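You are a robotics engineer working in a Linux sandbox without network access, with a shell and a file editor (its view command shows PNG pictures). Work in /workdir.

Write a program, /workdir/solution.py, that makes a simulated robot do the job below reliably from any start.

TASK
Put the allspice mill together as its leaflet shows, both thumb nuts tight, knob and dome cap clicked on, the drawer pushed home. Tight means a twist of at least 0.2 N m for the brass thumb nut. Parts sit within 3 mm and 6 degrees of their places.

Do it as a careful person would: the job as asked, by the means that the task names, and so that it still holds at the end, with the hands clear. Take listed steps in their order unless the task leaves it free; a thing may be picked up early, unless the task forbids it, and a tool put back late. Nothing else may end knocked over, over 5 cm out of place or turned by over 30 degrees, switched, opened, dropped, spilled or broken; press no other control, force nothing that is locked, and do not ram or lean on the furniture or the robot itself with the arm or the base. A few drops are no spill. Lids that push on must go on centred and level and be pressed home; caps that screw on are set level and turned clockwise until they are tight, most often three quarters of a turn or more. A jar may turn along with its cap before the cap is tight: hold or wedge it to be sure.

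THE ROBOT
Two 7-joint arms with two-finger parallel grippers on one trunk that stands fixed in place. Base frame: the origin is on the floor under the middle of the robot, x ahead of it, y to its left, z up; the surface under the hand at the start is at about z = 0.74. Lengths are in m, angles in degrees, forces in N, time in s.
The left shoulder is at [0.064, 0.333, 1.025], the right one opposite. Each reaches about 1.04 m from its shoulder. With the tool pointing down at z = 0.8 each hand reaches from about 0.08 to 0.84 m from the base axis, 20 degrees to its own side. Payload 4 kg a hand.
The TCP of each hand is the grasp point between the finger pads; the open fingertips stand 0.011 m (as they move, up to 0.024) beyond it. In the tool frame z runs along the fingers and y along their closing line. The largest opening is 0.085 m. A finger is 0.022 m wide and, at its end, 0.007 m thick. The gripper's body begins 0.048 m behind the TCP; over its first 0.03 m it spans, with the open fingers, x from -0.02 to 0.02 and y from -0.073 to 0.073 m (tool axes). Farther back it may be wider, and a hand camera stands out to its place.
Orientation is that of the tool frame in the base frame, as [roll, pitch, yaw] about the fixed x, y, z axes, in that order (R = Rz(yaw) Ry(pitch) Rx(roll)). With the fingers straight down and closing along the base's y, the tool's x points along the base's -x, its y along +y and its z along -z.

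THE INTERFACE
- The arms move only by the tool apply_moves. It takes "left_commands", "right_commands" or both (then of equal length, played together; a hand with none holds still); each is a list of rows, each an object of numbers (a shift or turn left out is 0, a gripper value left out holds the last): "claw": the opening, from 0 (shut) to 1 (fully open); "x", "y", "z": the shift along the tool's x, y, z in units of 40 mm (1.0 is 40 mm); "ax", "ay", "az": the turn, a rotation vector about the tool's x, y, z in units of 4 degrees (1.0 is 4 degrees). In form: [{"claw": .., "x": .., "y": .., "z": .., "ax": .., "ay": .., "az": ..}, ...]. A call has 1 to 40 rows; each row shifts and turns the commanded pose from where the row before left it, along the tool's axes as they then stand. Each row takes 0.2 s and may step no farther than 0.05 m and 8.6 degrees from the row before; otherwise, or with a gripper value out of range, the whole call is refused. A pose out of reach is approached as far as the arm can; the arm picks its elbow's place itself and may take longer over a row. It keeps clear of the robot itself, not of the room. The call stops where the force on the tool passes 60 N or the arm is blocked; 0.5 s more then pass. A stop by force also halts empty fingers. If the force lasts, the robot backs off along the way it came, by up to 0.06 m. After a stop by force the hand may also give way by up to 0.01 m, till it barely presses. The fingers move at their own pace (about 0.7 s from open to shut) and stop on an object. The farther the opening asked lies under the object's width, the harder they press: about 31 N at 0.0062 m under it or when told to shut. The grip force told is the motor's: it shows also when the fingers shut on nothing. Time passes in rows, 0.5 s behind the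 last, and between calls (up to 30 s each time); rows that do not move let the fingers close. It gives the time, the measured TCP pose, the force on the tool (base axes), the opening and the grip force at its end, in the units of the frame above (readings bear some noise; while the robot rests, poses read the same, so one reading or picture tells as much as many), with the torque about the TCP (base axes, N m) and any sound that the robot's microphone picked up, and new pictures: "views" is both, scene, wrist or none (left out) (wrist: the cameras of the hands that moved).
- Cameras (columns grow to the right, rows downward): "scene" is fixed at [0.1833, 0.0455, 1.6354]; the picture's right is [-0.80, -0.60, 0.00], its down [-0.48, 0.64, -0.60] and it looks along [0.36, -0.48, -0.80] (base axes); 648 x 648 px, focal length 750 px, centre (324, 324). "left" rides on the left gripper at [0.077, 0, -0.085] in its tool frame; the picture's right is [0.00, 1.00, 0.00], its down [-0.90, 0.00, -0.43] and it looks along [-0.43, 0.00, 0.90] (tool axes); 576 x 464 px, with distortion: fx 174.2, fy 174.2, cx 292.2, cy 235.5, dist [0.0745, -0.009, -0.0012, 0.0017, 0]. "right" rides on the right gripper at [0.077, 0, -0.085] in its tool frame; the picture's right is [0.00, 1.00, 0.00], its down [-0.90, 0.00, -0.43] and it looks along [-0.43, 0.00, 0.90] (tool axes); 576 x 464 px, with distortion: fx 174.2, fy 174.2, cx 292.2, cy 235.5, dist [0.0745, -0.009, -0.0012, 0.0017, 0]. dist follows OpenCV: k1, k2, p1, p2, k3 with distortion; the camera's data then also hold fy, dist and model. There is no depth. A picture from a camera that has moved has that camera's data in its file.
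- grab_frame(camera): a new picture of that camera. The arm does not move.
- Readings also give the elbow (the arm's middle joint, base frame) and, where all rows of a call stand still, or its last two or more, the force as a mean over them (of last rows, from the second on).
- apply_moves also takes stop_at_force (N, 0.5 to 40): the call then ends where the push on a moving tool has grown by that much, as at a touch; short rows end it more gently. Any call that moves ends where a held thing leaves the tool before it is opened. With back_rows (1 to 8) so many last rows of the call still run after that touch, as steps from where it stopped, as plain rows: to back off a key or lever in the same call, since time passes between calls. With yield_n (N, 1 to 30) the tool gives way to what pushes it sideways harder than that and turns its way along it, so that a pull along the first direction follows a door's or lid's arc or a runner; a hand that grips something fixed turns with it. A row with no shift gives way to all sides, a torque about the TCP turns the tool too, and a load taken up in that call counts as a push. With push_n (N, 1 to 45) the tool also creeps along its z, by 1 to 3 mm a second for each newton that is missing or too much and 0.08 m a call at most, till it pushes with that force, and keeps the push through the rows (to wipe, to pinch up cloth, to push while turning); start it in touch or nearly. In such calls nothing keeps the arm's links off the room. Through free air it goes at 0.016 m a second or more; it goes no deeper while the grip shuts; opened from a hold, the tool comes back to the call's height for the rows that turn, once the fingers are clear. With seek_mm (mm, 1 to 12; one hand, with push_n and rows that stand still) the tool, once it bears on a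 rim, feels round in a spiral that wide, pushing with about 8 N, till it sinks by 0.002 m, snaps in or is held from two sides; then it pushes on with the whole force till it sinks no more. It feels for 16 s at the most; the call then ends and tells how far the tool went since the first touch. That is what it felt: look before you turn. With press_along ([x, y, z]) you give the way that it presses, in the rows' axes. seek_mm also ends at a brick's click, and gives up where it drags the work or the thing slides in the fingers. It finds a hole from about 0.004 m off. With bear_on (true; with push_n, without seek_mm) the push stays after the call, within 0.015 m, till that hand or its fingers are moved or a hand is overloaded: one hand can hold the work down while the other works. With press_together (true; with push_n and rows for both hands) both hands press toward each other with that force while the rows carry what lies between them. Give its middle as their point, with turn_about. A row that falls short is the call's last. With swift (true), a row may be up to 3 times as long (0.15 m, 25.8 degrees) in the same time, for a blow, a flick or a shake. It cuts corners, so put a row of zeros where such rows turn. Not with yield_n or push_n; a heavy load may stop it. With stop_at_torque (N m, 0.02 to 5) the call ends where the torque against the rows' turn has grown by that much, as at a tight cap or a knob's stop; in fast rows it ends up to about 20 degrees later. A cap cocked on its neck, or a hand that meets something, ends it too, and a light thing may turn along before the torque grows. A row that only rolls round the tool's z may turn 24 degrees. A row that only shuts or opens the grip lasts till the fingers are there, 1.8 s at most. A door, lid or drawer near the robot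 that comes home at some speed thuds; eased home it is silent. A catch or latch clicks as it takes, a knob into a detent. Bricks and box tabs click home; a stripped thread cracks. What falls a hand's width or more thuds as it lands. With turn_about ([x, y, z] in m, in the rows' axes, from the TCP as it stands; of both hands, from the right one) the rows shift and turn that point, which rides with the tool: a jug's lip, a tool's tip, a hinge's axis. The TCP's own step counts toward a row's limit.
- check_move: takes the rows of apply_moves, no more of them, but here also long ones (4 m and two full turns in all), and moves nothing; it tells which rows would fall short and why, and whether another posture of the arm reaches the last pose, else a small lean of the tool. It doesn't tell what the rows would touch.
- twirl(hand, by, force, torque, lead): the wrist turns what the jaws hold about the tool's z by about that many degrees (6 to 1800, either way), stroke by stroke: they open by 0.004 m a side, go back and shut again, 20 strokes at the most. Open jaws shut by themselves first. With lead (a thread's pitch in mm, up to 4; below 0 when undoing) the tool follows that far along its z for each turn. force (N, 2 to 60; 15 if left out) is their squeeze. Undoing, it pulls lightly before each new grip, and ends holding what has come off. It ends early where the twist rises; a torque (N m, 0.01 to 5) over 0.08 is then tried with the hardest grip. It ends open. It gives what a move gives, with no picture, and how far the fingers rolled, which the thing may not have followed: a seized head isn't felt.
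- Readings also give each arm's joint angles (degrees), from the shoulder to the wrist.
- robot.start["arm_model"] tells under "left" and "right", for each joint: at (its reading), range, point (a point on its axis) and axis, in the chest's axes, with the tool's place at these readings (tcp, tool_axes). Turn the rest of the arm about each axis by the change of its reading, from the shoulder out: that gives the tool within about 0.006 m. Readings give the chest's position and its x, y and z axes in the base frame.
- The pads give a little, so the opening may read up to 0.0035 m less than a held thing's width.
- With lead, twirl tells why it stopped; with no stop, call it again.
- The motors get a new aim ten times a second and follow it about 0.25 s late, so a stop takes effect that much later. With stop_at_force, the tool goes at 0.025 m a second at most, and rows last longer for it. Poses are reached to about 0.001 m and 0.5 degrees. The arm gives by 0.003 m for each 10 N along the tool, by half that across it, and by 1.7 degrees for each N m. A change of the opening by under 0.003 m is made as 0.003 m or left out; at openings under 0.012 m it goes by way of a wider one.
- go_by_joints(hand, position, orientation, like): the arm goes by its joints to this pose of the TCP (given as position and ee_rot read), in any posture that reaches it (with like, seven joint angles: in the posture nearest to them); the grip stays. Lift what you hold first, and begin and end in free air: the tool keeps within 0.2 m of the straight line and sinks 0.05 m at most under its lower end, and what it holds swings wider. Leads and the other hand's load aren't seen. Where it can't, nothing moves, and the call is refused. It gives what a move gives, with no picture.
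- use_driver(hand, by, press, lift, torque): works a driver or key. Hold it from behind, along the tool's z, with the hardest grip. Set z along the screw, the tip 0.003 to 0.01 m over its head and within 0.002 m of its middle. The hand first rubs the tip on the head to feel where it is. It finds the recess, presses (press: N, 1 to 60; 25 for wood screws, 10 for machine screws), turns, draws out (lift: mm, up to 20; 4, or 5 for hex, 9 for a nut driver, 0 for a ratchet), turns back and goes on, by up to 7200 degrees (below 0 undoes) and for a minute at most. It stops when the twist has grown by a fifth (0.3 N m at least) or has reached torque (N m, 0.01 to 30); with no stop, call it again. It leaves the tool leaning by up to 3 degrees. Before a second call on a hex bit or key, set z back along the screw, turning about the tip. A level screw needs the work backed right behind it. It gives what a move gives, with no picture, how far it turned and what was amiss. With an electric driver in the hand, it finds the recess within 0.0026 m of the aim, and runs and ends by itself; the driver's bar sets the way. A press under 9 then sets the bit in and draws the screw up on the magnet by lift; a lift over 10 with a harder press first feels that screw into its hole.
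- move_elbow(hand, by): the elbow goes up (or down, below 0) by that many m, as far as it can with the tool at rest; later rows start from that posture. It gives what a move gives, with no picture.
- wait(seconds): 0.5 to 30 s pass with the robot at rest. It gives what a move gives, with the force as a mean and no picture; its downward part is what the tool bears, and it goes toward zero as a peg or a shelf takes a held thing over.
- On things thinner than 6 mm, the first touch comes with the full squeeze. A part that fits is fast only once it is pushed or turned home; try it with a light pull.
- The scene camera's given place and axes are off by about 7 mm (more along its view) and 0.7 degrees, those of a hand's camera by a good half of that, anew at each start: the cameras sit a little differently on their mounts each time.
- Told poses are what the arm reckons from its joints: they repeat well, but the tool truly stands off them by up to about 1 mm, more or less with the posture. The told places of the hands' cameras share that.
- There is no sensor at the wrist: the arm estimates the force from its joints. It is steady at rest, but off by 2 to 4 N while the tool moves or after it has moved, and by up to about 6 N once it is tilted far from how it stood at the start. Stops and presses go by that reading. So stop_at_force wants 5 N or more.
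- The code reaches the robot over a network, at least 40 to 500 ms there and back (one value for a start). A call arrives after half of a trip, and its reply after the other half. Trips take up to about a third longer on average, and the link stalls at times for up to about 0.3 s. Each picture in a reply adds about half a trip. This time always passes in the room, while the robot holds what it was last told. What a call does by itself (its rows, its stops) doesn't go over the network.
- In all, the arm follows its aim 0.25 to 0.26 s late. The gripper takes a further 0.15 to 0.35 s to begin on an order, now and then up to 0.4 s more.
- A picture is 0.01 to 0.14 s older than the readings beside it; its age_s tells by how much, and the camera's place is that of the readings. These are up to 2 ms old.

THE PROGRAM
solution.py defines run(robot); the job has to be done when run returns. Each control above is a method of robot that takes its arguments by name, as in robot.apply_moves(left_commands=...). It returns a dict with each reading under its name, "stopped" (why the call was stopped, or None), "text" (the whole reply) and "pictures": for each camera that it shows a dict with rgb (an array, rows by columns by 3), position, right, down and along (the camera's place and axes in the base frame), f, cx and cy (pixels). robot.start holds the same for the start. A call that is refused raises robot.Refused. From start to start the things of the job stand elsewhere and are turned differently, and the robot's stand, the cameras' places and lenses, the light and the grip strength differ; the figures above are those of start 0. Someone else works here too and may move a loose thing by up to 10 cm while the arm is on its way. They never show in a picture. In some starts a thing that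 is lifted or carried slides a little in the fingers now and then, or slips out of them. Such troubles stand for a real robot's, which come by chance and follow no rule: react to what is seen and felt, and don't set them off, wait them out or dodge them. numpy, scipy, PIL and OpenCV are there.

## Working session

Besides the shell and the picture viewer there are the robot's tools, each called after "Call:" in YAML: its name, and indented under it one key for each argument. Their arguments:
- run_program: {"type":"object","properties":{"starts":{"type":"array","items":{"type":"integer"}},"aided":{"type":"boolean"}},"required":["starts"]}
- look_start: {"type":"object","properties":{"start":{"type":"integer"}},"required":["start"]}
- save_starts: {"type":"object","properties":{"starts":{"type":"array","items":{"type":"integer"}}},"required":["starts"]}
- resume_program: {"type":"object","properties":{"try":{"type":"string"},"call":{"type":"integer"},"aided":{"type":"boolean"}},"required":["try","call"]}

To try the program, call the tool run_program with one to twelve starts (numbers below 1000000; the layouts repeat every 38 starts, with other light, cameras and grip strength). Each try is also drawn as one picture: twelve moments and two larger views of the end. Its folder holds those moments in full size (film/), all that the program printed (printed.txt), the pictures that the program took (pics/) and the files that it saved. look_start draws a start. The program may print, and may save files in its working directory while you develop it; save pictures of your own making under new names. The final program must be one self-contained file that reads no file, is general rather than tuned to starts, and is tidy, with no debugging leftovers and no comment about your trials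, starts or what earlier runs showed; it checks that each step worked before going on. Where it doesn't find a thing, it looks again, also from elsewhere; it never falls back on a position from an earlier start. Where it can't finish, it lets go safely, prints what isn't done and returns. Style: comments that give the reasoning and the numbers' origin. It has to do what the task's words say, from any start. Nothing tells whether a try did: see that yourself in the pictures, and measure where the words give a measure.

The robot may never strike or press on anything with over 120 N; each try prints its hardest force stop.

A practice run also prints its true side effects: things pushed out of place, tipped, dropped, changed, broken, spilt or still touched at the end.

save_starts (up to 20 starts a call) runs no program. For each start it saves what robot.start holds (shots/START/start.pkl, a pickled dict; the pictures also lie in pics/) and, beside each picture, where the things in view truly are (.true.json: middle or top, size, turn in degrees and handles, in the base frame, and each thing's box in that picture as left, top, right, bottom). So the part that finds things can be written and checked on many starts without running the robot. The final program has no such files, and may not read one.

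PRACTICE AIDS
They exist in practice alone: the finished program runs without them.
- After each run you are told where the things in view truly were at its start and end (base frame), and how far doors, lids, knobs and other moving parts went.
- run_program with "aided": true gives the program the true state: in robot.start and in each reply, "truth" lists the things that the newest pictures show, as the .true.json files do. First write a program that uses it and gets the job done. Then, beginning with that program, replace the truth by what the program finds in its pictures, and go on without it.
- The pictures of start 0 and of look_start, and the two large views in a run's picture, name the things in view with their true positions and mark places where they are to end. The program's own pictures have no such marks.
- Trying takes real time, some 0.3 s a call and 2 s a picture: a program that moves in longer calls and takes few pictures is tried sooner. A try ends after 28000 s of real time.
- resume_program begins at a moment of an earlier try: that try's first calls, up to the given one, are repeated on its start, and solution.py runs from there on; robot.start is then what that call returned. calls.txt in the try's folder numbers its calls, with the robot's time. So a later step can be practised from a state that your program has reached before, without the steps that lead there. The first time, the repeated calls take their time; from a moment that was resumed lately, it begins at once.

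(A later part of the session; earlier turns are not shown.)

```bash
cd /workdir; cat src/k_job.py src/z_run.py
```

```text
# ---------------------------------------------------------------------------
# The job
# ---------------------------------------------------------------------------

# The leaflet's steps. place: of the part's foot in the box's frame; period: the turn after which it fits again;
# rims: how far before its place it has to pass a rim, a pin or a stud; slack: how near it must get by a gentle push;
# on: the part that shows where it has to go; way: in which it goes in; sight: how far before the first rim the hand
# stops to look, so that the camera sees past the held part.
Step = collections.namedtuple('Step', 'name place period rims slack on way sight', defaults=(1.5, None, (0, 0, -1), 25))
STEPS = (
    Step('burr', (0, 0, 68), 180, (7,)),
    Step('spindle', (0, 0, 57), 15, (31, 11), 5),
    Step('hopper', (0, 0, 68), 15, (107, 7), 3),
    Step('bridge', (0, 0, 114), 180, (61, 19), 2),
    Step('nut', (POST, 0, 128), 15, (5,), 3),
    Step('nut', (-POST, 0, 128), 15, (5,), 3),
    Step('bush', (0, 0, 114), 15, (61, 8), 2, 'bridge'),
    Step('ring', (0, 0, 134), 15, (41,), 2, 'bush'),
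    Step('crank', (0, 0, 149.7), 360, (25,), 2, 'ring'),
    Step('knob', (PIN, 0, 154.5), 15, (14,), 5, 'crank'),  # before the cap, which pressing the knob would lever off
    Step('cap', (0, 0, 164), 15, (11,), 5, 'crank'),
    Step('drawer', (0, -78, 12.7), 360, (45, 34), 5, None, (0, 1, 0), 3),  # as far as the fingers can take it
)
PLACES = {step.name: np.array(step.place) for step in STEPS}
THREAD = 6  # a nut drops onto its stud this far above the bridge; the pitch is 1 mm, so it takes as many turns
TIGHT = 0.4  # N m: the 0.2 asked for, the 0.1 by which the arm's sense of torque wavers, and a margin
FELT = 0.17  # N m: less than the weakest grip gives, more than the sense of torque wavers
SAG = 5  # degrees by which the crank hangs on its square until the cap holds it level
SQUARE = Grip(5.8, 94)  # on the spindle's square, just above the ring
DRAWER_HOME = flat(0, -31, 12)
DRAWER_KNOB = flat(0, -43.3, 22)  # the middle of its ball, of 9 mm radius, in the drawer's frame


def box_room(poses, points):
    """How near the box's square base comes to the points in any of these poses."""
    return min(np.abs(apply(inv(T), points)[:, :2]).max(axis=1).min(initial=np.inf) for T in poses) - 70


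def dragged(B, handle, shift):
    """The box's poses as it is dragged by a point on its x axis. It trails, its friction acting 66 mm from its middle."""
    way, steps = [B], int(norm(shift) / 10) + 1
    for _ in range(steps):
        turn = np.degrees(shift / steps @ way[-1][:2, 1] * handle / (handle ** 2 + 66 ** 2))
        way.append(moved(way[-1] @ flat(handle, yaw=turn) @ flat(-handle), (*shift / steps, 0)))
    return way


class Job(Handling):
    def __init__(self, robot):
        super().__init__(Hand(robot))
        self.mill_rims = np.vstack([Part('box', flat()).points] + [Part(s.name, flat(*s.place)).points for s in STEPS[:-1]])

    def seats(self, step):
        return [self.box.T @ flat(*step.place, yaw) for yaw in range(0, 360, step.period)]

    def seat_cost(self, step, tool, points, B=None):
        """The cost of setting a part into its place with the tool at this pose."""
        B, width = self.box.T if B is None else B, GRIPS[step.name].width + GAP
        start = moved(tool, -(step.rims[0] + step.sight) * B[:3, :3] @ step.way)
        if step.name == 'drawer':
            return sum(self.hand.strain(T, 40) + crowding(T, width, points) for T in (start, tool))
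        return max(self.hand.strain(start), self.hand.strain(tool)) + crowding(tool, width, points)

    # --- The box's place

    def workable(self, B, margin=0):
        """Whether the upright hand reaches all over a box that stands at B, with room in front for the drawer."""
        tops = [(0, 0, 245), (POST, 0, 215), (-POST, 0, 215), (PIN, 0, 215)]  # the tool's highest working places
        if min(self.hand.spare(tool_pose(place, 0)) for place in apply(B, tops)) < margin:
            return False
        x, y, _ = apply(inv(B), self.clutter).T
        if np.any((np.abs(x) < 42 + margin) & (-185 - margin < y) & (y < -70)):
            return False
        step, points = STEPS[-1], np.vstack([self.clutter, apply(B, self.mill_rims)])
        tools = (B @ flat(*step.place) @ grip_pose(GRIPS['drawer'], yaw, tilt) for tilt in (0, -20, -30) for yaw in (90, 270))
        return any(self.seat_cost(step, tool, points, B) < 2 - margin / 10 for tool in tools)

    def box_way(self, handle):
        """The easiest drag that brings the box to a workable place, and the loose parts that are in its way."""
        B, room = self.box.T, 15 if handle else 5  # dragged by a post, it turns by a less sure amount
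        light = [p for p in self.loose if p.T[2, 3] < self.table + 2]
        fixed, best = self.obstacles(self.box, *light), (np.inf, [], [])
        fixed = fixed[norm(fixed[:, :2] - B[:2, 3]) < 400]
        for shift in sorted(grid((250, 10), (250, 10)), key=norm):
            if norm(shift) > best[0]:
                break
            way = dragged(B, handle, shift)
            if box_room(way, fixed) > min(room, box_room([B], fixed) - 3) and self.workable(way[-1], 10):
                crowd = [p for p in light if box_room(way, p.points) < room or box_room(way[-1:], p.points) < room + 7]
                best = min(best, (norm(shift) + 40 * len(crowd), way, crowd), key=lambda b: b[0])
        return best[1:]

    def set_aside(self, part, way=()):
        """Move a loose part to an open place, off the way that the box is to go."""
        square = np.insert(grid((80, 16), (80, 16)), 2, 0, axis=1)
        place = self.open_places(part, [apply(B, square) for B in way])[0]
        self.take(part, [flat(*place, self.table, yaw_of(part.T))], self.hand.strain)
        self.put_back(place)

    def shift_box(self):
        """Drag the box to where it can be worked on: by its collar, or by a post if the collar is out of reach."""
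        hand, box = self.hand, self.box
        for _ in range(3):
            if self.workable(box.T):
                return
            handle, box.grip = 0, GRIPS['box']
            if hand.spare(tool_pose(apply(box.T, (0, 0, 90 + HOVER)), 0)) < 0:
                handle = min(around(POST), key=lambda x: norm(apply(box.T, (x, 0, 0)) - hand.shoulder))
                box.grip = Grip(11.5, 90, at=(handle, 0))
            way, crowd = self.box_way(handle)
            if not way:
                return
            for part in crowd:
                self.set_aside(part, way)
            shift = apply(way[-1], (handle, 0, 0)) - apply(way[0], (handle, 0, 0))
            self.take(box, [moved(way[0], shift)], lambda tool: hand.strain(tool, HOVER) + crowding(tool, 60, self.clutter))
            self.held, gripped = None, hand.T
            if apart(box.T, way[0]) < 5:
                hand.go(moved(gripped, shift), 5, stop_at_force=30)  # it slides at about 11 N
                box.T = dragged(box.T, handle, (hand.T - gripped)[:2, 3])[-1]
            self.let_go(box.grip.width)
            views = self.look_round(box.T[:3, 3], 185, (10,))
            box.T, merit = fit_upright(best_outlines(views, box.shape, box.T), box.T, 25, 20)
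            if merit < LOOKS['box'].least:
                raise Astray("the box isn't where it was dragged to")

    # --- Looking at the mill

    def fitted(self, name):
        """The part of this name that was set in last."""
        return next(p for p in reversed(self.placed) if p.name == name)

    def outlines(self, part, views, change=np.eye(4)):
        """A part's outlines on the mill, less what the other parts hide; with `change`, on a mill that is so displaced."""
        others = [(p.shape, change @ p.T) for p in (self.box, *self.placed) if p is not part]
        held = [(self.held.shape, self.hold)] if self.held else []
        return [Outline(view, part.shape, change @ part.T, others + [(shape, view.tool @ T) for shape, T in held])
                for view in views]

    def measure_box(self, view, in_sight=True):
        """Measure the box anew from the posture in which the arm is about to work, so that the arm's errors cancel.

        In plain sight it matches by 0.5 and more, and within a millimetre of where it was. If not, it has been pushed."""
        def fitted(B, reach, turn):
            return fit_upright(self.outlines(self.box, [view], B @ inv(self.box.T)), B, reach, turn)

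        B, merit = fitted(self.box.T, 5, 2)
        if in_sight and abs(self.hand.tilt) < 45 and (merit < 0.45 or apart(B, self.box.T) > 2):
            elsewhere, better = fitted(fitted(self.box.T, 48, 24)[0], 5, 4)
            if better > max(merit, 0.55):
                B, merit = elsewhere, better
            if merit < 0.33:
                raise Astray("the box isn't where it was")
        if merit > 0.45:
            self.shift_mill(B)

    def measure_part(self, part, views):
        """Measure a part on the mill, as all have some play. One picture can't tell a height from a shift; several can."""
        depth = 4 * (len(views) > 1)
        if part.name == 'crank':
            T, merit = fit(self.outlines(part, views), part.T, (1, 1, 0.3, 0.3, 0.3 + depth, 4), (2, 2, 0, 0, depth, 8))
        else:
            T, merit = fit(self.outlines(part, views), part.T, (3, 3, depth, 0, 0, 0), (2, 2, 2 * depth, 0, 0, 0))
        if merit > 0.3:
            part.T = T
        return merit

    def height_over(self, part, place):
        """Look from three sides at a place on the mill. Gives how high above it the part sits; None if it isn't there.

        Where a part is missing, the bare posts and collar match it less well, and at least 7 mm under its place."""
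        part.T = place
        merit = self.measure_part(part, self.look_round(place[:3, 3], part.shape.height + 75, (20,)))
        height = (part.T - place)[2, 3]
        return height if merit > 0.8 * LOOKS[part.name].least and height > -5 else None

    def check(self, part):
        """See that a part is on the mill where it belongs; if in doubt, from three more sides."""
        view, place = self.hand.view(), part.T
        self.measure_box(view)
        if part.name == 'nut':  # a nut may shift the bridge, which the bush has to meet
            self.measure_part(self.fitted('bridge'), [view])
        if (self.measure_part(part, [view]) < 0.3 or apart(place, part.T) > 3) and self.height_over(part, place) is None:
            self.miss(part)

    def dropped_in(self, part, step):
        """Whether a part that slipped out near its place has dropped right into it. If it is stuck on the way, it is found."""
        seat, last = moved(self.seats(step)[0], self.seat_offset(step)), part.T
        if not part.lost or step.name == 'drawer' or apart(last, seat) > 80:
            return False
        sunk = THREAD / 2 * (step.name == 'nut')  # it may be anywhere on its thread
        height = self.height_over(part, moved(seat, -sunk * UP))
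        if height is None or apart(part.T, seat) > 5:
            part.T = last
            return False
        part.lost = False
        return height - sunk < step.slack

    def miss(self, part):
        self.placed.remove(part)
        self.loose.append(part)
        part.lost = True
        raise Trouble(f"the {part.name} didn't stay in its place")

    def seat_offset(self, step):
        """How far the pin or hole that a part has to meet stands off its place."""
        if step.on is None:
            return np.zeros(3)
        part = self.fitted(step.on)
        point = (PIN, 0, 14) if step.name == 'knob' else (0, 0, 7)
        return (apply(part.T, point) - apply(self.box.T, PLACES[step.on] + point)) * (1, 1, step.name == 'knob')

    # --- Setting a part in

    def aim(self, step):
        """Bring the held part before its place, and measure both there. Gives the place."""
        hand, points = self.hand, self.obstacles(self.held)
        for _ in range(3):
            tools = [T @ inv(self.hold) for T in self.seats(step)]
            index = np.argmin([self.seat_cost(step, T, points) + abs(hand.yaw_at(T) - hand.yaw) / 900 for T in tools])
            before = moved(tools[index], -(step.rims[0] + step.sight) * self.box.T[:3, :3] @ step.way)
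            sides = []
            if step.name == 'knob':  # its pin's place depends on the crank's sag
                axis, side = flat(*(before @ self.hold)[:3, 3]), np.sign(hand.middle_yaw(before) - hand.yaw_at(before))
                sides = [self.look_from(axis @ flat(yaw=side * turn) @ inv(axis) @ before) for turn in (110, 55)]
            self.travel(before)
            view = hand.view()
            self.measure_hold(view)
            self.measure_box(view, step.name != 'drawer')
            if step.on == 'crank':
                self.measure_part(self.fitted('crank'), [*sides, view])
                self.measure_part(self.fitted('crank'), [view])
            seat = moved(self.seats(step)[index], self.seat_offset(step))
            change = inv(tools[index]) @ seat @ inv(self.hold)
            if norm(change[:3, 3]) < 15 and norm(turn_of(change)) < 5:
                break
        return seat

    def set_in(self, step):
        hand = self.hand
        for seek in (3, 4, 5):
            seat, way = self.aim(step), self.box.T[:3, :3] @ step.way
            if step.name == 'drawer':  # its far end may hang low: lift it over the base's edge, to just before the top's
                self.lower(moved(seat @ inv(self.hold), 3 * UP - (step.rims[0] - 3.5) * way), way=way)
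            if step.name == 'knob':  # the crank yields by 1 mm a newton, so a miss shows as a push rather than a stop
                idle = hand.force[2]
                inside = self.sink(seat, step.rims, step.slack, 0) and hand.force[2] - idle < 8
            else:
                inside = self.sink(seat, step.rims, step.slack, seek, way) or self.turn_in(step, seat)
            if inside:
                return seat
            hand.go(moved(hand.T, -((hand.T @ self.hold - seat)[:3, 3] @ way + step.rims[0] + 3) * way), 10)
        raise Trouble(f"the {step.name} doesn't go into its place")

    def turn_in(self, step, seat):
        """Turn a keyed part to and fro under a light push, so that it drops into its slots or onto its square."""
        hand, sweep = self.hand, dict(burr=12, crank=24).get(step.name)
        if not sweep or (hand.T @ self.hold - seat)[2, 3] > 16:
            return False
        for turn in (*[sweep / 4] * 4, *[-sweep / 4] * 8):
            axis = flat(*(hand.T @ self.hold)[:3, 3])
            poses = [axis @ flat(yaw=turn * k / 4) @ inv(axis) @ hand.T for k in (1, 2, 3, 4)]
            hand.follow(poses, push_n=5, press_along=(-hand.T[2, :3]).tolist())
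            self.check_hold()
            if (hand.T @ self.hold - seat)[2, 3] < 4:
                break
        height = (hand.T @ self.hold - seat)[2, 3]
        hand.follow(between(hand.T, moved(seat @ inv(self.hold), (height + (height > 4)) * UP), turn_step=3))
        return height < 4 and self.sink(seat, (0,), step.slack)

    def snap(self, part, forces):
        """Push the knob or the cap down its pin until it clicks."""
        hand = self.hand
        for force in forces:
            if not part.clicked:
                hand.heard = ''
                hand.go(moved(hand.T, -10 * UP), 1.5, stop_at_force=force)
                part.clicked = 'snap' in hand.heard

    def make_room(self, part):
        """If a part has twice not been gripped, take away a loose neighbour that leaves no room for a finger."""
        gaps = [(part.shape.distance(apply(inv(part.T), other.points)).min(), i) for i, other in enumerate(self.loose)
                if other is not part and not other.lost and other.name != 'spindle']
        if len(part.misses) > 1 and not part.lost and gaps and min(gaps)[0] < 25:
            part.misses = []
            self.set_aside(self.loose[min(gaps)[1]])

    def count_in(self, part):
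        self.loose.remove(part)
        self.placed.append(part)
        self.held, part.clicked = None, 'snap' in self.hand.heard

    def place(self, step):
        hand = self.hand
        if self.lacks(step.name) and not any(p.name == step.name and p.lost for p in self.loose):
            self.loose.append(Part(step.name, flat()))
            self.loose[-1].lost = True
        part = min((p for p in self.loose if p.name == step.name), key=lambda p: (not p.lost, apart(p.T, self.seats(step)[0])))
        if self.dropped_in(part, step):
            return self.count_in(part)
        if step.name == 'crank' and part.T[2, 3] < self.table + 50:  # unless it has fallen onto the mill
            self.square_spindle(step)
        self.make_room(part)
        points = self.obstacles(part)
        self.take(part, self.seats(step), lambda tool: self.seat_cost(step, tool, points))
        hand.heard = ''
        part.T = self.set_in(step)
        self.count_in(part)
        if step.name == 'bridge':  # the crank's weight will lean the spindle to +x, so use up the play the other way
            hand.go(moved(hand.T, -2.3 * self.box.T[:3, 0]), 0.8)  # 1 mm of play, and the arm's lag and give
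        if step.name in ('knob', 'cap'):
            self.snap(part, (15, 22))
            # Pressing has shoved the crank and the spindle aside: draw them back.
            off = (part.T - hand.T @ self.hold)[:3, 3]
            hand.go(moved(hand.T, (*off[:2], 3 if step.name == 'knob' else 1)), 1.5, stop_at_force=15)
        self.let_go(part.width, 50 if step.name == 'drawer' else max(step.rims[0], 40))
        if step.name == 'crank':
            part.T = part.T @ pose(turn=(0, SAG, 0))
        if step.name != 'drawer' and not part.clicked:
            self.check(part)

    # --- Making the parts fast

    def upright_tool(self, T, grip, turns, width):
        """Go to just above a grip on a thing that stands at T on the mill, at the best of these turns, and take a picture."""
        hand, points = self.hand, self.clutter
        tool = min((T @ grip_pose(grip, turn, 0) for turn in turns),
                   key=lambda P: hand.strain(P, 40) + crowding(P, width, points) + abs(hand.yaw_at(P) - hand.yaw) / 300)
        on_box = inv(self.box.T) @ tool
        self.travel(moved(tool, 40 * UP), width)
        view = hand.view()
        self.measure_box(view)
        return self.box.T @ on_box, view

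    def reach_down(self, tool):
        if not self.lower(tool) and (self.hand.T - tool)[2, 3] > 2:
            self.rise(40)
            raise Trouble('the fingers met something on the mill')

    def screw_down(self, step):
        """Turn a nut through the thread's six turns and on until it is tight; then feel in short strokes that it is.

        A weak grip slips round the tight nut, at about 0.012 N m for each newton of it, before the twist ends a stroke.
        Slipping on for long would walk the box away; hence the count of the turns, and the short strokes."""
        hand, nut = self.hand, self.placed[-1]
        seat, opening = flat(*step.place) @ flat(z=-THREAD), nut.width + 8
        tool, _ = self.upright_tool(self.box.T @ seat, nut.grip, range(0, 360, 15), opening)
        self.reach_down(tool)
        middle, stops = hand.middle_yaw(tool), 0
        while stops < 3 and nut.turned < 360 * (THREAD + 1):
            if hand.yaw < middle - 60:
                hand.roll(middle + 135)
            hand.go(tool_pose(tool[:3, 3], hand.yaw))
            hand.grip(nut.width - 10)
            start, gripped = hand.yaw, abs(hand.width - nut.width) < 3
            if gripped:
                left = 360 * THREAD + 70 - nut.turned  # from the first touch to tight takes up to 40 degrees
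                hand.roll(max(middle - 135, start - max(left, 45)), stop_at_torque=TIGHT if left > 10 else FELT)
                nut.turned += start - hand.yaw
                stops = stops + 1 if hand.stopped else 0
            hand.grip(opening)
            if not gripped:
                break
        self.rise(40, look=True)
        views = [hand.view()]
        views.append(self.look_from(tool_pose(hand.T[:3, 3], hand.yaw + 100 * np.sign(middle - hand.yaw))))
        self.measure_box(views[-1])
        nut.T = self.box.T @ seat
        merit, gap = self.measure_part(nut, views), (inv(self.box.T @ seat) @ nut.T)[2, 3]
        self.measure_part(self.fitted('bridge'), views[-1:])
        if merit < 0.4 and not gripped:
            self.miss(nut)
        if merit < 0.4 or gap > 2:
            nut.turned = 360 * (THREAD - gap - 1)
            raise Trouble("a thumb nut isn't down on the bridge")

    def square_spindle(self, step):
        """Turn the spindle's square to the box's axes, for the crank.

        It is too small and too shiny to be seen, but the pads can feel it: flat between them it is 5.8 mm wide,
        across its corners 8.2 mm. They also draw it flat from a little askew."""
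        hand, opening = self.hand, 18
        T = moved(self.box.T @ flat(*PLACES['spindle']), self.seat_offset(step))
        tool, _ = self.upright_tool(T, SQUARE, range(0, 360, 90), opening)
        self.reach_down(tool)
        square = hand.yaw_at(tool)
        side = np.sign(hand.middle_yaw(tool) - square)
        for turn in (0, 30, 60, 15, 45, 75):
            hand.roll(square + side * turn)
            hand.grip(0)
            if flat_on := hand.width < SQUARE.width + 0.9:
                hand.roll(square)
            hand.grip(opening)
            if flat_on:
                break
        self.rise(40)
        if not flat_on:
            raise Trouble("the spindle's square couldn't be felt")

    def press_on(self):
        """If the knob or the cap slid in the grip before it clicked, press on its top with the shut fingertips."""
        part = self.placed[-1]
        if not part.clicked:
            tool, _ = self.upright_tool(part.T, Grip(0, part.shape.height + 8), range(0, 360, 15), 0)
            self.lower(moved(tool, -8 * UP))
            self.snap(part, (15, 22, 30))
            self.rise(50)
        if not part.clicked:
            raise Trouble(f"the {part.name} doesn't click on")

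    def point_crank(self):
        """See that the crank points along the box's x; the fingers swing it there by shutting on its knob."""
        hand, crank, knob, beyond = self.hand, self.fitted('crank'), self.fitted('knob'), 0.0
        crank.T = flat(*crank.T[:3, 3], yaw_of(crank.T))
        for tried in range(4):
            knob.T = crank.T @ flat(PIN, 0, 4.8)
            tool, view = self.upright_tool(self.box.T @ flat(*PLACES['knob']), knob.grip, (0, 180), knob.width + 30)
            self.measure_part(crank, [view])
            off = apply(inv(self.box.T) @ crank.T, (PIN, 0, 0))[1]
            if abs(off) < 1.5 + tried / 3:
                return
            beyond -= off * (tried > 0)  # it springs back by its play
            self.reach_down(moved(tool, np.clip(beyond, -8, 8) * self.box.T[:3, 1]))
            hand.grip(knob.width - 2)
            self.let_go(knob.width + 10, 40)
        raise Trouble("the crank doesn't stay pointing to the right")

    def push_home(self):
        """Push the drawer's knob with the side of the shut fingers, until the drawer goes no farther."""
        hand, drawer, inward = self.hand, self.placed[-1], self.box.T[:3, 1]
        points, knob = self.obstacles(drawer), self.box.T @ DRAWER_HOME @ DRAWER_KNOB
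        # The fingers are 22 mm wide, and meet the ball 9 mm above their tips.
        tools = [knob @ tool_pose((0, 0, 0), yaw, tilt) @ pose((-side * 20, 0, 9 - fingertip(0)))
                 for tilt in GRIPS['drawer'].tilts for yaw, side in ((90, -1), (270, 1))]
        tool = min(tools, key=lambda T: abs(tool_angles(T)[1]) / 20 + abs(hand.yaw_at(T) - hand.yaw) / 180
                   + sum(hand.strain(P, 45) + crowding(P, 0, points) for P in (T, moved(T, -58 * inward))))
        behind, on_box = moved(tool, -58 * inward), inv(self.box.T) @ tool
        self.travel(moved(behind, 45 * UP), 0, look=False)
        if self.lower(behind):
            self.lower(moved(tool, -3 * inward), 8, inward)  # the box itself slides at 11 N
            hand.go(moved(tool, 8 * inward), 1.5, stop_at_force=8)
        pushed = hand.T
        hand.go(moved(hand.T, -25 * inward))
        self.rise(70, look=True)
        self.measure_box(hand.view(), in_sight=False)
        short = (self.box.T @ on_box - pushed)[:3, 3] @ inward
        drawer.T = moved(self.box.T @ DRAWER_HOME, -short * inward)
        if short < -5:  # the fingers met nothing
            self.miss(drawer)
        if short > 2.5:
            raise Trouble("the drawer isn't home")

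    # --- The order of things

    def attempt(self, action, *arguments):
        """Try something several times, each time with an empty hand, and after a new survey if things have gone astray."""
        astray = False
        for tried in range(10):
            try:
                if self.held:
                    self.put_back()
                if (astray or tried == 6) and action != self.survey:
                    self.survey()
                return action(*arguments)
            except Trouble as trouble:
                astray = isinstance(trouble, Astray)
                if tried == 9:
                    raise

    def prepare(self):
        """Take the left hand out of the way, find the parts, and make room to work."""
        left = read_pose(self.hand.robot.start, 'left')
        self.hand.robot.apply_moves(left_commands=rows_through(left, between(left, tool_pose((350, 300, 1120), 0))))
        self.attempt(self.survey)
        if any(map(self.lacks, LOOKS)):
            self.attempt(self.survey)
        self.attempt(self.shift_box)

    def do_step(self, number):
        step = STEPS[number]
        if len(self.placed) == number:
            self.place(step)
        if step.name == 'nut':
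            self.screw_down(step)
        if step.name in ('knob', 'cap'):
            self.press_on()
        if step.name == 'cap':
            self.point_crank()
        if step.name == 'drawer':
            self.push_home()

    def assemble(self):
        for number in range(len(self.placed), len(STEPS)):
            self.attempt(self.do_step, number)

    def withdraw(self):
        """Set down what is still held, and take the hand up and away from the mill."""
        hand = self.hand
        if self.held:
            try:
                self.put_back()
            except Trouble:
                pass
        if self.held:  # as low as it goes, right where it is
            hand.go(moved(hand.T, (self.table - hand.T[2, 3]) * UP), 4, stop_at_force=6)
            self.let_go(self.held.width)
        place = (450, hand.shoulder[1], self.table + ALOFT)
        self.travel(tool_pose(place, np.clip(hand.yaw, 90, 270)), OPEN, look=False)


def run(robot):
    job = Job(robot)
    try:
        job.prepare()
        job.assemble()
        print('The mill is put together.')
    except Exception as trouble:  # whatever it is, what is held has to be set down
        left = ', '.join(step.name for step in STEPS[len(job.placed):]) or 'none'
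        print(f'The mill is not finished: {trouble}. Parts that are not set in: {left}.')
    try:
        job.withdraw()
    except Trouble as trouble:
        print(f"The hand couldn't be taken away: {trouble}.")
```

```bash
cd /workdir; sed -n 143,200p runs/037_start19/log.txt; cat src/c_camera.py src/d_fit.py
```

```text
  File "solution.py", line 2198, in do_step
    self.place(step)
    ~~~~~~~~~~^^^^^^
  File "solution.py", line 2484, in placing
    def placing(s,step): s.placed_count=len(s.placed); return place(s,step)
                                                              ~~~~~^^^^^^^^
  File "solution.py", line 2021, in place
    self.take(part, self.seats(step), lambda tool: self.seat_cost(step, tool, points))
    ~~~~~~~~~^^^^^^^^^^^^^^^^^^^^^^^^^^^^^^^^^^^^^^^^^^^^^^^^^^^^^^^^^^^^^^^^^^^^^^^^^
  File "solution.py", line 1512, in take
    return self.take_fallen(part, [goals[0][:3, 3]], cost_at_goal)
           ~~~~~~~~~~~~~~~~^^^^^^^^^^^^^^^^^^^^^^^^^^^^^^^^^^^^^^^
  File "solution.py", line 1593, in take_fallen
    self.lay_down(self.grip_fallen(part, *detour))
                  ~~~~~~~~~~~~~~~~^^^^^^^^^^^^^^^
  File "solution.py", line 1611, in grip_fallen
    self.grasp(part, inv(part.T) @ tool, width)
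    ~~~~~~~~~~^^^^^^^^^^^^^^^^^^^^^^^^^^^^^^^^^
  File "solution.py", line 2474, in grasping
    grasp(s,part,G,width); armed.clear()
    ~~~~~^^^^^^^^^^^^^^^^
  File "solution.py", line 1548, in grasp
    part.lost = part.rest > 0 and not self.examine(part, part.T)
                                      ~~~~~~~~~~~~^^^^^^^^^^^^^^
  File "solution.py", line 2279, in <lambda>
    orig=getattr(cls,name); setattr(cls,name,lambda s,*a,**k:f(orig,s,*a,**k))
                                                             ~^^^^^^^^^^^^^^^
  File "solution.py", line 2348, in _
    r=o(j,part,T); keep('examine',j,list(_VIEWS),name=part.name,guess=T,found=list(_LAST),own=[p is part for p in j.parts]); P('examine',part.name,r,'rest',part.rest,true_of(j,Part(part.name,_LAST[1])))
  File "solution.py", line 1436, in examine
    merit, T = max((merit, T), find(found, min(reach, 24)), key=lambda f: f[0])
                               ~~~~^^^^^^^^^^^^^^^^^^^^^^^
  File "solution.py", line 1427, in find
    level = locate(views, part.name, middle, floors, reach, known)
  File "solution.py", line 2343, in locate
    t=_time.process_time(); m,T=_locate(views,name,place,floors,reach,known,leaning); _LAST[:]=m,T
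                                ~~~~~~~^^^^^^^^^^^^^^^^^^^^^^^^^^^^^^^^^^^^^^^^^^^^^
  File "solution.py", line 981, in locate
    T, merit = fit(outlines, T, spread, search, flat(*apply(T, shape.middle), yaw))
               ~~~^^^^^^^^^^^^^^^^^^^^^^^^^^^^^^^^^^^^^^^^^^^^^^^^^^^^^^^^^^^^^^^^^
  File "solution.py", line 470, in fit
    start = scan(outlines, T, frame, search, min(o.scale for o in outlines))[1]
            ~~~~^^^^^^^^^^^^^^^^^^^^^^^^^^^^^^^^^^^^^^^^^^^^^^^^^^^^^^^^^^^^
  File "solution.py", line 455, in scan
    scores = match(outlines, displaced(T, frame, np.r_[0, 0, 0, turn]), shifts @ frame[:3, :3].T)
  File "solution.py", line 442, in match
    return np.average([o.score(T, shifts) for o in outlines], axis=0, weights=shares)
                       ~~~~~~~^^^^^^^^^^^
  File "solution.py", line 383, in score
    return agreement(self.view.field, self.view.pixels(points + (shifts @ self.view.camera[:3, :3])[:, None]), normals[some])
  File "solution.py", line 431, in agreement
    return np.mean(np.sum(sample(field, uv) * doubled(normals), axis=-1), axis=-1)
                          ~~~~~~^^^^^^^^^^^
  File "solution.py", line 321, in sample
    return cv2.remap(image, uv.astype(np.float32), None, how)
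           ~~~~~~~~~^^^^^^^^^^^^^^^^^^^^^^^^^^^^^^^^^^^^^^^^^
cv2.error: OpenCV(4.12.0) /io/opencv/modules/imgproc/src/imgwarp.cpp:1713: error: (-215:Assertion failed) dst.cols < SHRT_MAX && dst.rows < SHRT_MAX && src.cols < SHRT_MAX && src.rows < SHRT_MAX in function 'remap'



# ---------------------------------------------------------------------------
# The gripper and its camera
# ---------------------------------------------------------------------------

OPEN = 85.0
# Where the camera is told to sit on the tool (columns: the picture's right, down, along).
TOLD_MOUNT = pose((76.9, 0, -84.2), (0, -25.48, 0)) @ flat(yaw=90)


def fingertip(width):
    """How far the fingertips stand beyond the TCP: the fingers swing on 57 mm links."""
    return np.sqrt(57 ** 2 - (width / 2 - 5.6) ** 2) - 32.5


def gripper_blocks(width):
    """Pads, finger backs, links and body in the tool frame, at this opening."""
    y, z = width / 2, fingertip(width)
    blocks = [Block(around(20), around(max(y + 31, 61)), (-95, -48))]
    for s in (-1, 1):
        blocks += [Block(around(11), (s * y, s * (y + 7)), (z - 38, z)),
                   Block(around(12), (s * (y + 5), s * (y + 14)), (z - 38, z - 11)),
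                   Block(around(14), (s * (y + 5), s * (y + 22)), (z - 45, z - 26)),
                   Block(around(20), (s * (y + 1), s * (y + 31)), (-48, z - 38))]
    return blocks


class View:
    """One picture of the hand camera, with the tool's pose and the camera's place on the tool."""

    def __init__(self, picture, width, mount=TOLD_MOUNT):
        told = np.eye(4)
        axes = np.array([picture['right'], picture['down'], picture['along']]).T
        told[:3, :3] = Rotation.from_matrix(axes).as_matrix()
        told[:3, 3] = np.asarray(picture['position']) * 1000
        self.tool = told @ inv(TOLD_MOUNT)
        self.mount, self.width = mount, width
        self.rgb = np.asarray(picture['rgb'])
        self.focal = np.array([picture['f'], picture.get('fy', picture['f'])])
        self.centre = np.array([picture['cx'], picture['cy']])
        self.dist = np.asarray(picture.get('dist', np.zeros(5)), float)

    @property
    def camera(self):
        return self.tool @ self.mount

    def but(self, **changes):
        view = copy.copy(self)
        vars(view).update(changes)
        return view

    def shrunk(self, by):
        """A smaller picture with softer edges, for rough searches."""
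        field = cv2.GaussianBlur(self.field, None, 0.8 * by)[::by, ::by].copy()
        return self.but(rgb=self.rgb[::by, ::by], free=self.free[::by, ::by].copy(), field=field,
                        focal=self.focal / by, centre=self.centre / by)

    def pixels(self, points):
        """Where points that are given in the camera's frame show in the picture."""
        x, y = np.moveaxis(points[..., :2] / np.maximum(points[..., 2:], 1), -1, 0)
        k1, k2, p1, p2, _ = self.dist
        r2 = np.minimum(x * x + y * y, 6)  # 6 lies beyond the picture's corners
        gain = 1 + k1 * r2 + k2 * r2 * r2
        return np.stack([x * gain + 2 * p1 * x * y + p2 * (r2 + 2 * x * x),
                         y * gain + p1 * (r2 + 2 * y * y) + 2 * p2 * x * y], -1) * self.focal + self.centre

    def project(self, points):
        return self.pixels(apply(inv(self.camera), points))

    def field(self):
        return edge_field(self.rgb)

    def free(self):
        """1 where the picture shows the room, 0 on the gripper and along the border."""
        mask = np.zeros(self.rgb.shape[:2], np.uint8)
        mask[4:-4, 4:-4] = 1
        for block in gripper_blocks(self.width):
            hull = cv2.convexHull(self.pixels(apply(inv(self.mount), block.corners())).astype(np.int32))
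            cv2.fillConvexPoly(mask, hull, 0)
        return cv2.erode(mask, np.ones((5, 5), np.uint8))


def sample(image, uv, how=cv2.INTER_LINEAR):
    """The image's values at a table of pixel places."""
    return cv2.remap(image, uv.astype(np.float32), None, how)


# Brightness and two colour differences. Hue counts more than in plain RGB, as steel is about as bright as the wood.
CHANNELS = np.array([[1 / 3, 1 / 3, 1 / 3], [1, 0, -1], [0.5, -1, 0.5]])


def edge_field(rgb):
    """Per pixel a complex number: its angle is twice the edge normal's, its size goes to 1 at clear edges.

    Contrast is taken as a ratio, so shade and sun count alike; wood grain stays well under the 0.05 a pixel
    at which the size is one half."""
    level = cv2.transform(np.log(rgb.astype(np.float32) + 25), CHANNELS)
    gx, gy = (cv2.Scharr(level, cv2.CV_32F, dx, 1 - dx, scale=1 / 32) for dx in (1, 0))
    xx, yy, xy = (cv2.transform(p, np.ones((1, 3))) for p in (gx * gx, gy * gy, gx * gy))
    return np.dstack([xx - yy, 2 * xy]) / (xx + yy + 0.05 ** 2)[..., None]


# ---------------------------------------------------------------------------
# Fitting shapes to the edges in pictures
# ---------------------------------------------------------------------------

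def hidden(points, eye, things):
    """Which of the points lie behind one of the things, which are pairs of a shape and a pose."""
    behind = np.zeros(len(points), bool)
    for shape, T in things:
        behind |= shape.hides(apply(inv(T), points), apply(inv(T), eye))
    return behind


def with_normals(uv, farther):
    """Pixels on edges and the edges' normals there, from pixels a little farther along them."""
    return uv, (farther - uv)[:, ::-1] * (1, -1) / np.maximum(norm(farther - uv), 1e-9)[:, None]


class Outline:
    """The edges that a shape at about a known pose shows in one view."""

    def __init__(self, view, shape, T, hidden_by=(), held=False):
        self.view = view
        eye = view.camera[:3, 3]
        self.scale = (inv(view.camera) @ T)[2, 3] / view.focal[0]  # mm a pixel
        self.spacing = max(1.5 * self.scale, 0.8)
        e = shape.edges(apply(inv(T), eye), self.spacing)
        points = apply(T, e[:, :3])
        shows = ~hidden(points, eye, hidden_by)
        free = np.ones(view.rgb.shape[:2], np.uint8) if held else view.free
        if len(e):
            shows &= sample(free, view.project(points)[None], cv2.INTER_NEAREST)[0] > 0
        self.points, self.along = e[shows, :3], e[shows, 3:]
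        self.share = shows.mean() if len(e) else 0.0

    def draw(self, T, mount=None):
        """The points' pixels with the shape at T, and pixels a little farther along each edge."""
        seen = inv(self.view.camera if mount is None else self.view.tool @ mount) @ T
        return [self.view.pixels(apply(seen, self.points + along * self.along)) for along in (0, 0.1)]

    def score(self, T, shifts=np.zeros((1, 3))):
        """How well the picture's edges agree with the shape at T, for each of these shifts."""
        uv, normals = with_normals(*self.draw(T))
        some = slice(None, None, 1 + len(uv) // 150)
        points = apply(inv(self.view.camera) @ T, self.points[some])
        return agreement(self.view.field, self.view.pixels(points + (shifts @ self.view.camera[:3, :3])[:, None]), normals[some])


def nearest_edges(rgb, uv, normals, reach):
    """How far along each normal the best edge lies (pixels), and how clear it is (0 to 1)."""
    steps = np.arange(-reach - 0.75, reach + 0.8, 0.25)
    profile = sample(rgb.astype(np.float32), uv[:, None] + steps[:, None] * normals[:, None], cv2.INTER_CUBIC)
    slope = norm((profile[:, 4:] - profile[:, :-4]) @ CHANNELS.T)
    left, middle, right, steps = slope[:, :-2], slope[:, 1:-1], slope[:, 2:], steps[3:-3]
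    peaks = np.where((middle > left) & (middle >= right), middle, 0)
    best = np.argmax(peaks / (1 + (2 * steps / reach) ** 2), axis=1)
    left, middle, right, peak = (a[np.arange(len(uv)), best] for a in (left, middle, right, peaks))
    between = (right - left) / np.maximum(2 * (2 * middle - left - right), 1e-6)
    contrast = peak / (profile[np.arange(len(uv)), best + 3].mean(axis=1) + 25)
    return steps[best] + 0.25 * np.clip(between, -1, 1), contrast ** 2 / (contrast ** 2 + 0.06 ** 2)


def refine(sights, x, spread, reaches=(2, 1.5, 1.5, 1.25)):
    """Shift the numbers x until the drawn edges lie on the pictures' edges.

    `sights` are (picture, weight, draw) with draw(x) giving pixels and a second set of pixels a little farther
    along each edge. `spread` tells how far each number is likely to lie from zero."""
    x = np.array(x, float)
    for reach in reaches:
        rows, misses, weights = [], [], []
        for rgb, weight, draw in sights:
            uv, normals = with_normals(*draw(x))
            miss, clear = nearest_edges(rgb, uv, normals, reach)
            rows.append(np.array([np.sum((draw(x + d)[0] - uv) * normals, axis=1) / 0.01
                                  for d in np.eye(len(x)) * 0.01]).T)
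            misses.append(miss)
            weights.append(weight * clear)
        J, miss, weight = np.vstack(rows), np.concatenate(misses), np.concatenate(weights)
        prior, step = (0.5 / np.asarray(spread, float)) ** 2, np.zeros(len(x))
        for tolerance in (1.0, 0.5, 0.35, 0.35):  # pixels; edges that miss by more count less and less
            w = weight / (1 + ((miss - J @ step) / tolerance) ** 2)
            step = np.linalg.solve(J.T @ (J * w[:, None]) + np.diag(prior), J.T @ (w * miss) - prior * x)
        x += step
    return x


def doubled(normals):
    """The edge field's values for clear edges with these normals."""
    return np.stack([normals[..., 0] ** 2 - normals[..., 1] ** 2, 2 * normals[..., 0] * normals[..., 1]], -1)


def agreement(field, uv, normals):
    """Mean match (-1 to 1) of the edge field with edges at these pixels; uv may hold many tries in its rows."""
    return np.mean(np.sum(sample(field, uv) * doubled(normals), axis=-1), axis=-1)


def grid(*spans):
    """All combinations of values from (half range, step) pairs."""
    return np.array(list(itertools.product(*[np.arange(-(n := int(half / step)), n + 1) * step for half, step in spans])))


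def match(outlines, T, shifts=np.zeros((1, 3))):
    """The outlines' mean score for each shift; near and free views count most."""
    shares = [o.share / o.scale ** 2 for o in outlines]
    return np.average([o.score(T, shifts) for o in outlines], axis=0, weights=shares)


def displaced(T, frame, x):
    """T, shifted along and turned about the axes of a frame."""
    return frame @ pose(x[:3], x[3:]) @ inv(frame) @ T


def scan(outlines, T, frame, search, step):
    """Try out shifts and turns of T as far as the six numbers of `search` say. Gives the best match and its numbers."""
    turn_step = np.degrees(1.5 * step / norm(apply(inv(frame) @ T, outlines[0].points)).max())
    shifts, best = grid(*[(half, step) for half in search[:3]]), (-1.0, None)
    for turn in grid(*[(half, turn_step) for half in search[3:]]):
        scores = match(outlines, displaced(T, frame, np.r_[0, 0, 0, turn]), shifts @ frame[:3, :3].T)
        if scores.max() > best[0]:
            best = scores.max(), np.r_[shifts[scores.argmax()], turn]
    return best


def fit(outlines, T, spread, search=(0,) * 6, frame=None):
    """The pose near T in which a thing's outlines match best, and how well they do.

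    `spread` tells how far the thing is likely to be shifted along and turned about the axes of `frame` (its own,
    if none is given); 0 holds it fast. `search` tells how far each of the six is tried out first."""
    outlines = [o for o in outlines if len(o.points) >= 8]
    if not outlines:
        return T, 0.0
    frame, spread = T if frame is None else frame, np.array(spread, float)
    start = scan(outlines, T, frame, search, min(o.scale for o in outlines))[1]
    free = np.eye(6)[:, spread > 0]
    sights = [(o.view.rgb, 1.0, lambda x, o=o: o.draw(displaced(T, frame, free @ x))) for o in outlines]
    found = displaced(T, frame, free @ refine(sights, start @ free, spread @ free))
    return found, float(match(outlines, found)[0])


def fit_upright(outlines, T, reach, turn=0.0):
    """`fit` for a thing that stands at a known height, within `reach` of T and turned by up to `turn`."""
    return fit(outlines, T, (reach + 1, reach + 1, 0, 0, 0, 2 * turn), (reach, reach, 0, 0, 0, turn))


def finger_edges():
    """Edges of the open pads and of the palm's notch, in the tool frame: the camera's own calibration target."""
    edges = []
    for s in (-1, 1):
        y = s * 42.55
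        edges += [line((-10.57, y, -24), (-10.57, y, 6), 1.2), line((-7, y, 10.88), (7, y, 10.88), 1.0),
                  line((8.72, y + s, 10.88), (8.72, y + 6 * s, 10.88), 0.6),
                  line((11, y + 1.54 * s, -24), (11, y + 1.54 * s, 6), 1.5),
                  line((11, y + 2 * s, -26.28), (11, y + 7 * s, -26.28), 0.6),
                  line((9.84, 9 * s, -48.16), (9.84, 14.5 * s, -48.16), 0.4),
                  line((9.84, 1.5 * s, -49.89), (9.84, 6.5 * s, -48.55), 0.5)]
    return np.vstack(edges)


def mount_of(x):
    return TOLD_MOUNT @ pose(x[:3], x[3:6])


MOUNT_SPREAD = (3, 3, 6, 0.3, 0.3, 0.3)  # mm and degrees, from the stated tolerance of the camera's mount


def finger_sight(views):
    """The open fingers as a sight for `refine`, and the camera's offset that they give by themselves."""
    view, edges = views[0], finger_edges()
    # The fingers stand still while the room passes behind them, so the brighter values make a clean background.
    rgb = np.sort([v.rgb for v in views], axis=0)[3 * len(views) // 4]

    def draw(x):
        back = inv(mount_of(x))
        return [view.pixels(apply(back, edges[:, :3] + along * edges[:, 3:])) for along in (0, 0.1)]

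    field, x = edge_field(rgb), np.zeros(6)
    for blur, spans in ((2.0, [(10, 1), (10, 1), (22, 1.5)]), (0.7, [(2, 0.4), (2, 0.4), (3, 0.5)])):
        normals = with_normals(*draw(x))[1]
        points, shifts = apply(inv(mount_of(x)), edges[::2, :3]), grid(*spans)
        soft = cv2.GaussianBlur(field, None, blur)
        scores = np.concatenate([agreement(soft, view.pixels(points - part[:, None]), normals[::2])
                                 for part in np.array_split(shifts, 20)])
        x[:3] += shifts[scores.argmax()]
    sight = rgb, 3.0, draw
    return sight, refine([sight], x, MOUNT_SPREAD)


def calibrate(views, box_views, B):
    """The camera's mount and the box's pose, from the open fingers and from the box as seen from several sides."""
    fingers, x = finger_sight(views)
    x = np.r_[x, np.zeros(4)]

    def box_at(x):
        return B @ flat(*x[6:])

    sights = [(view.rgb, 0.3, lambda x, o=Outline(view, SHAPES['box'], B): o.draw(box_at(x), mount_of(x)))
              for view in box_views]
    x = refine([fingers, *sights], x, (*MOUNT_SPREAD, 5, 5, 1.5, 3), (3, 2, 1.5, 1.5, 1.25))
    return mount_of(x), box_at(x)
```

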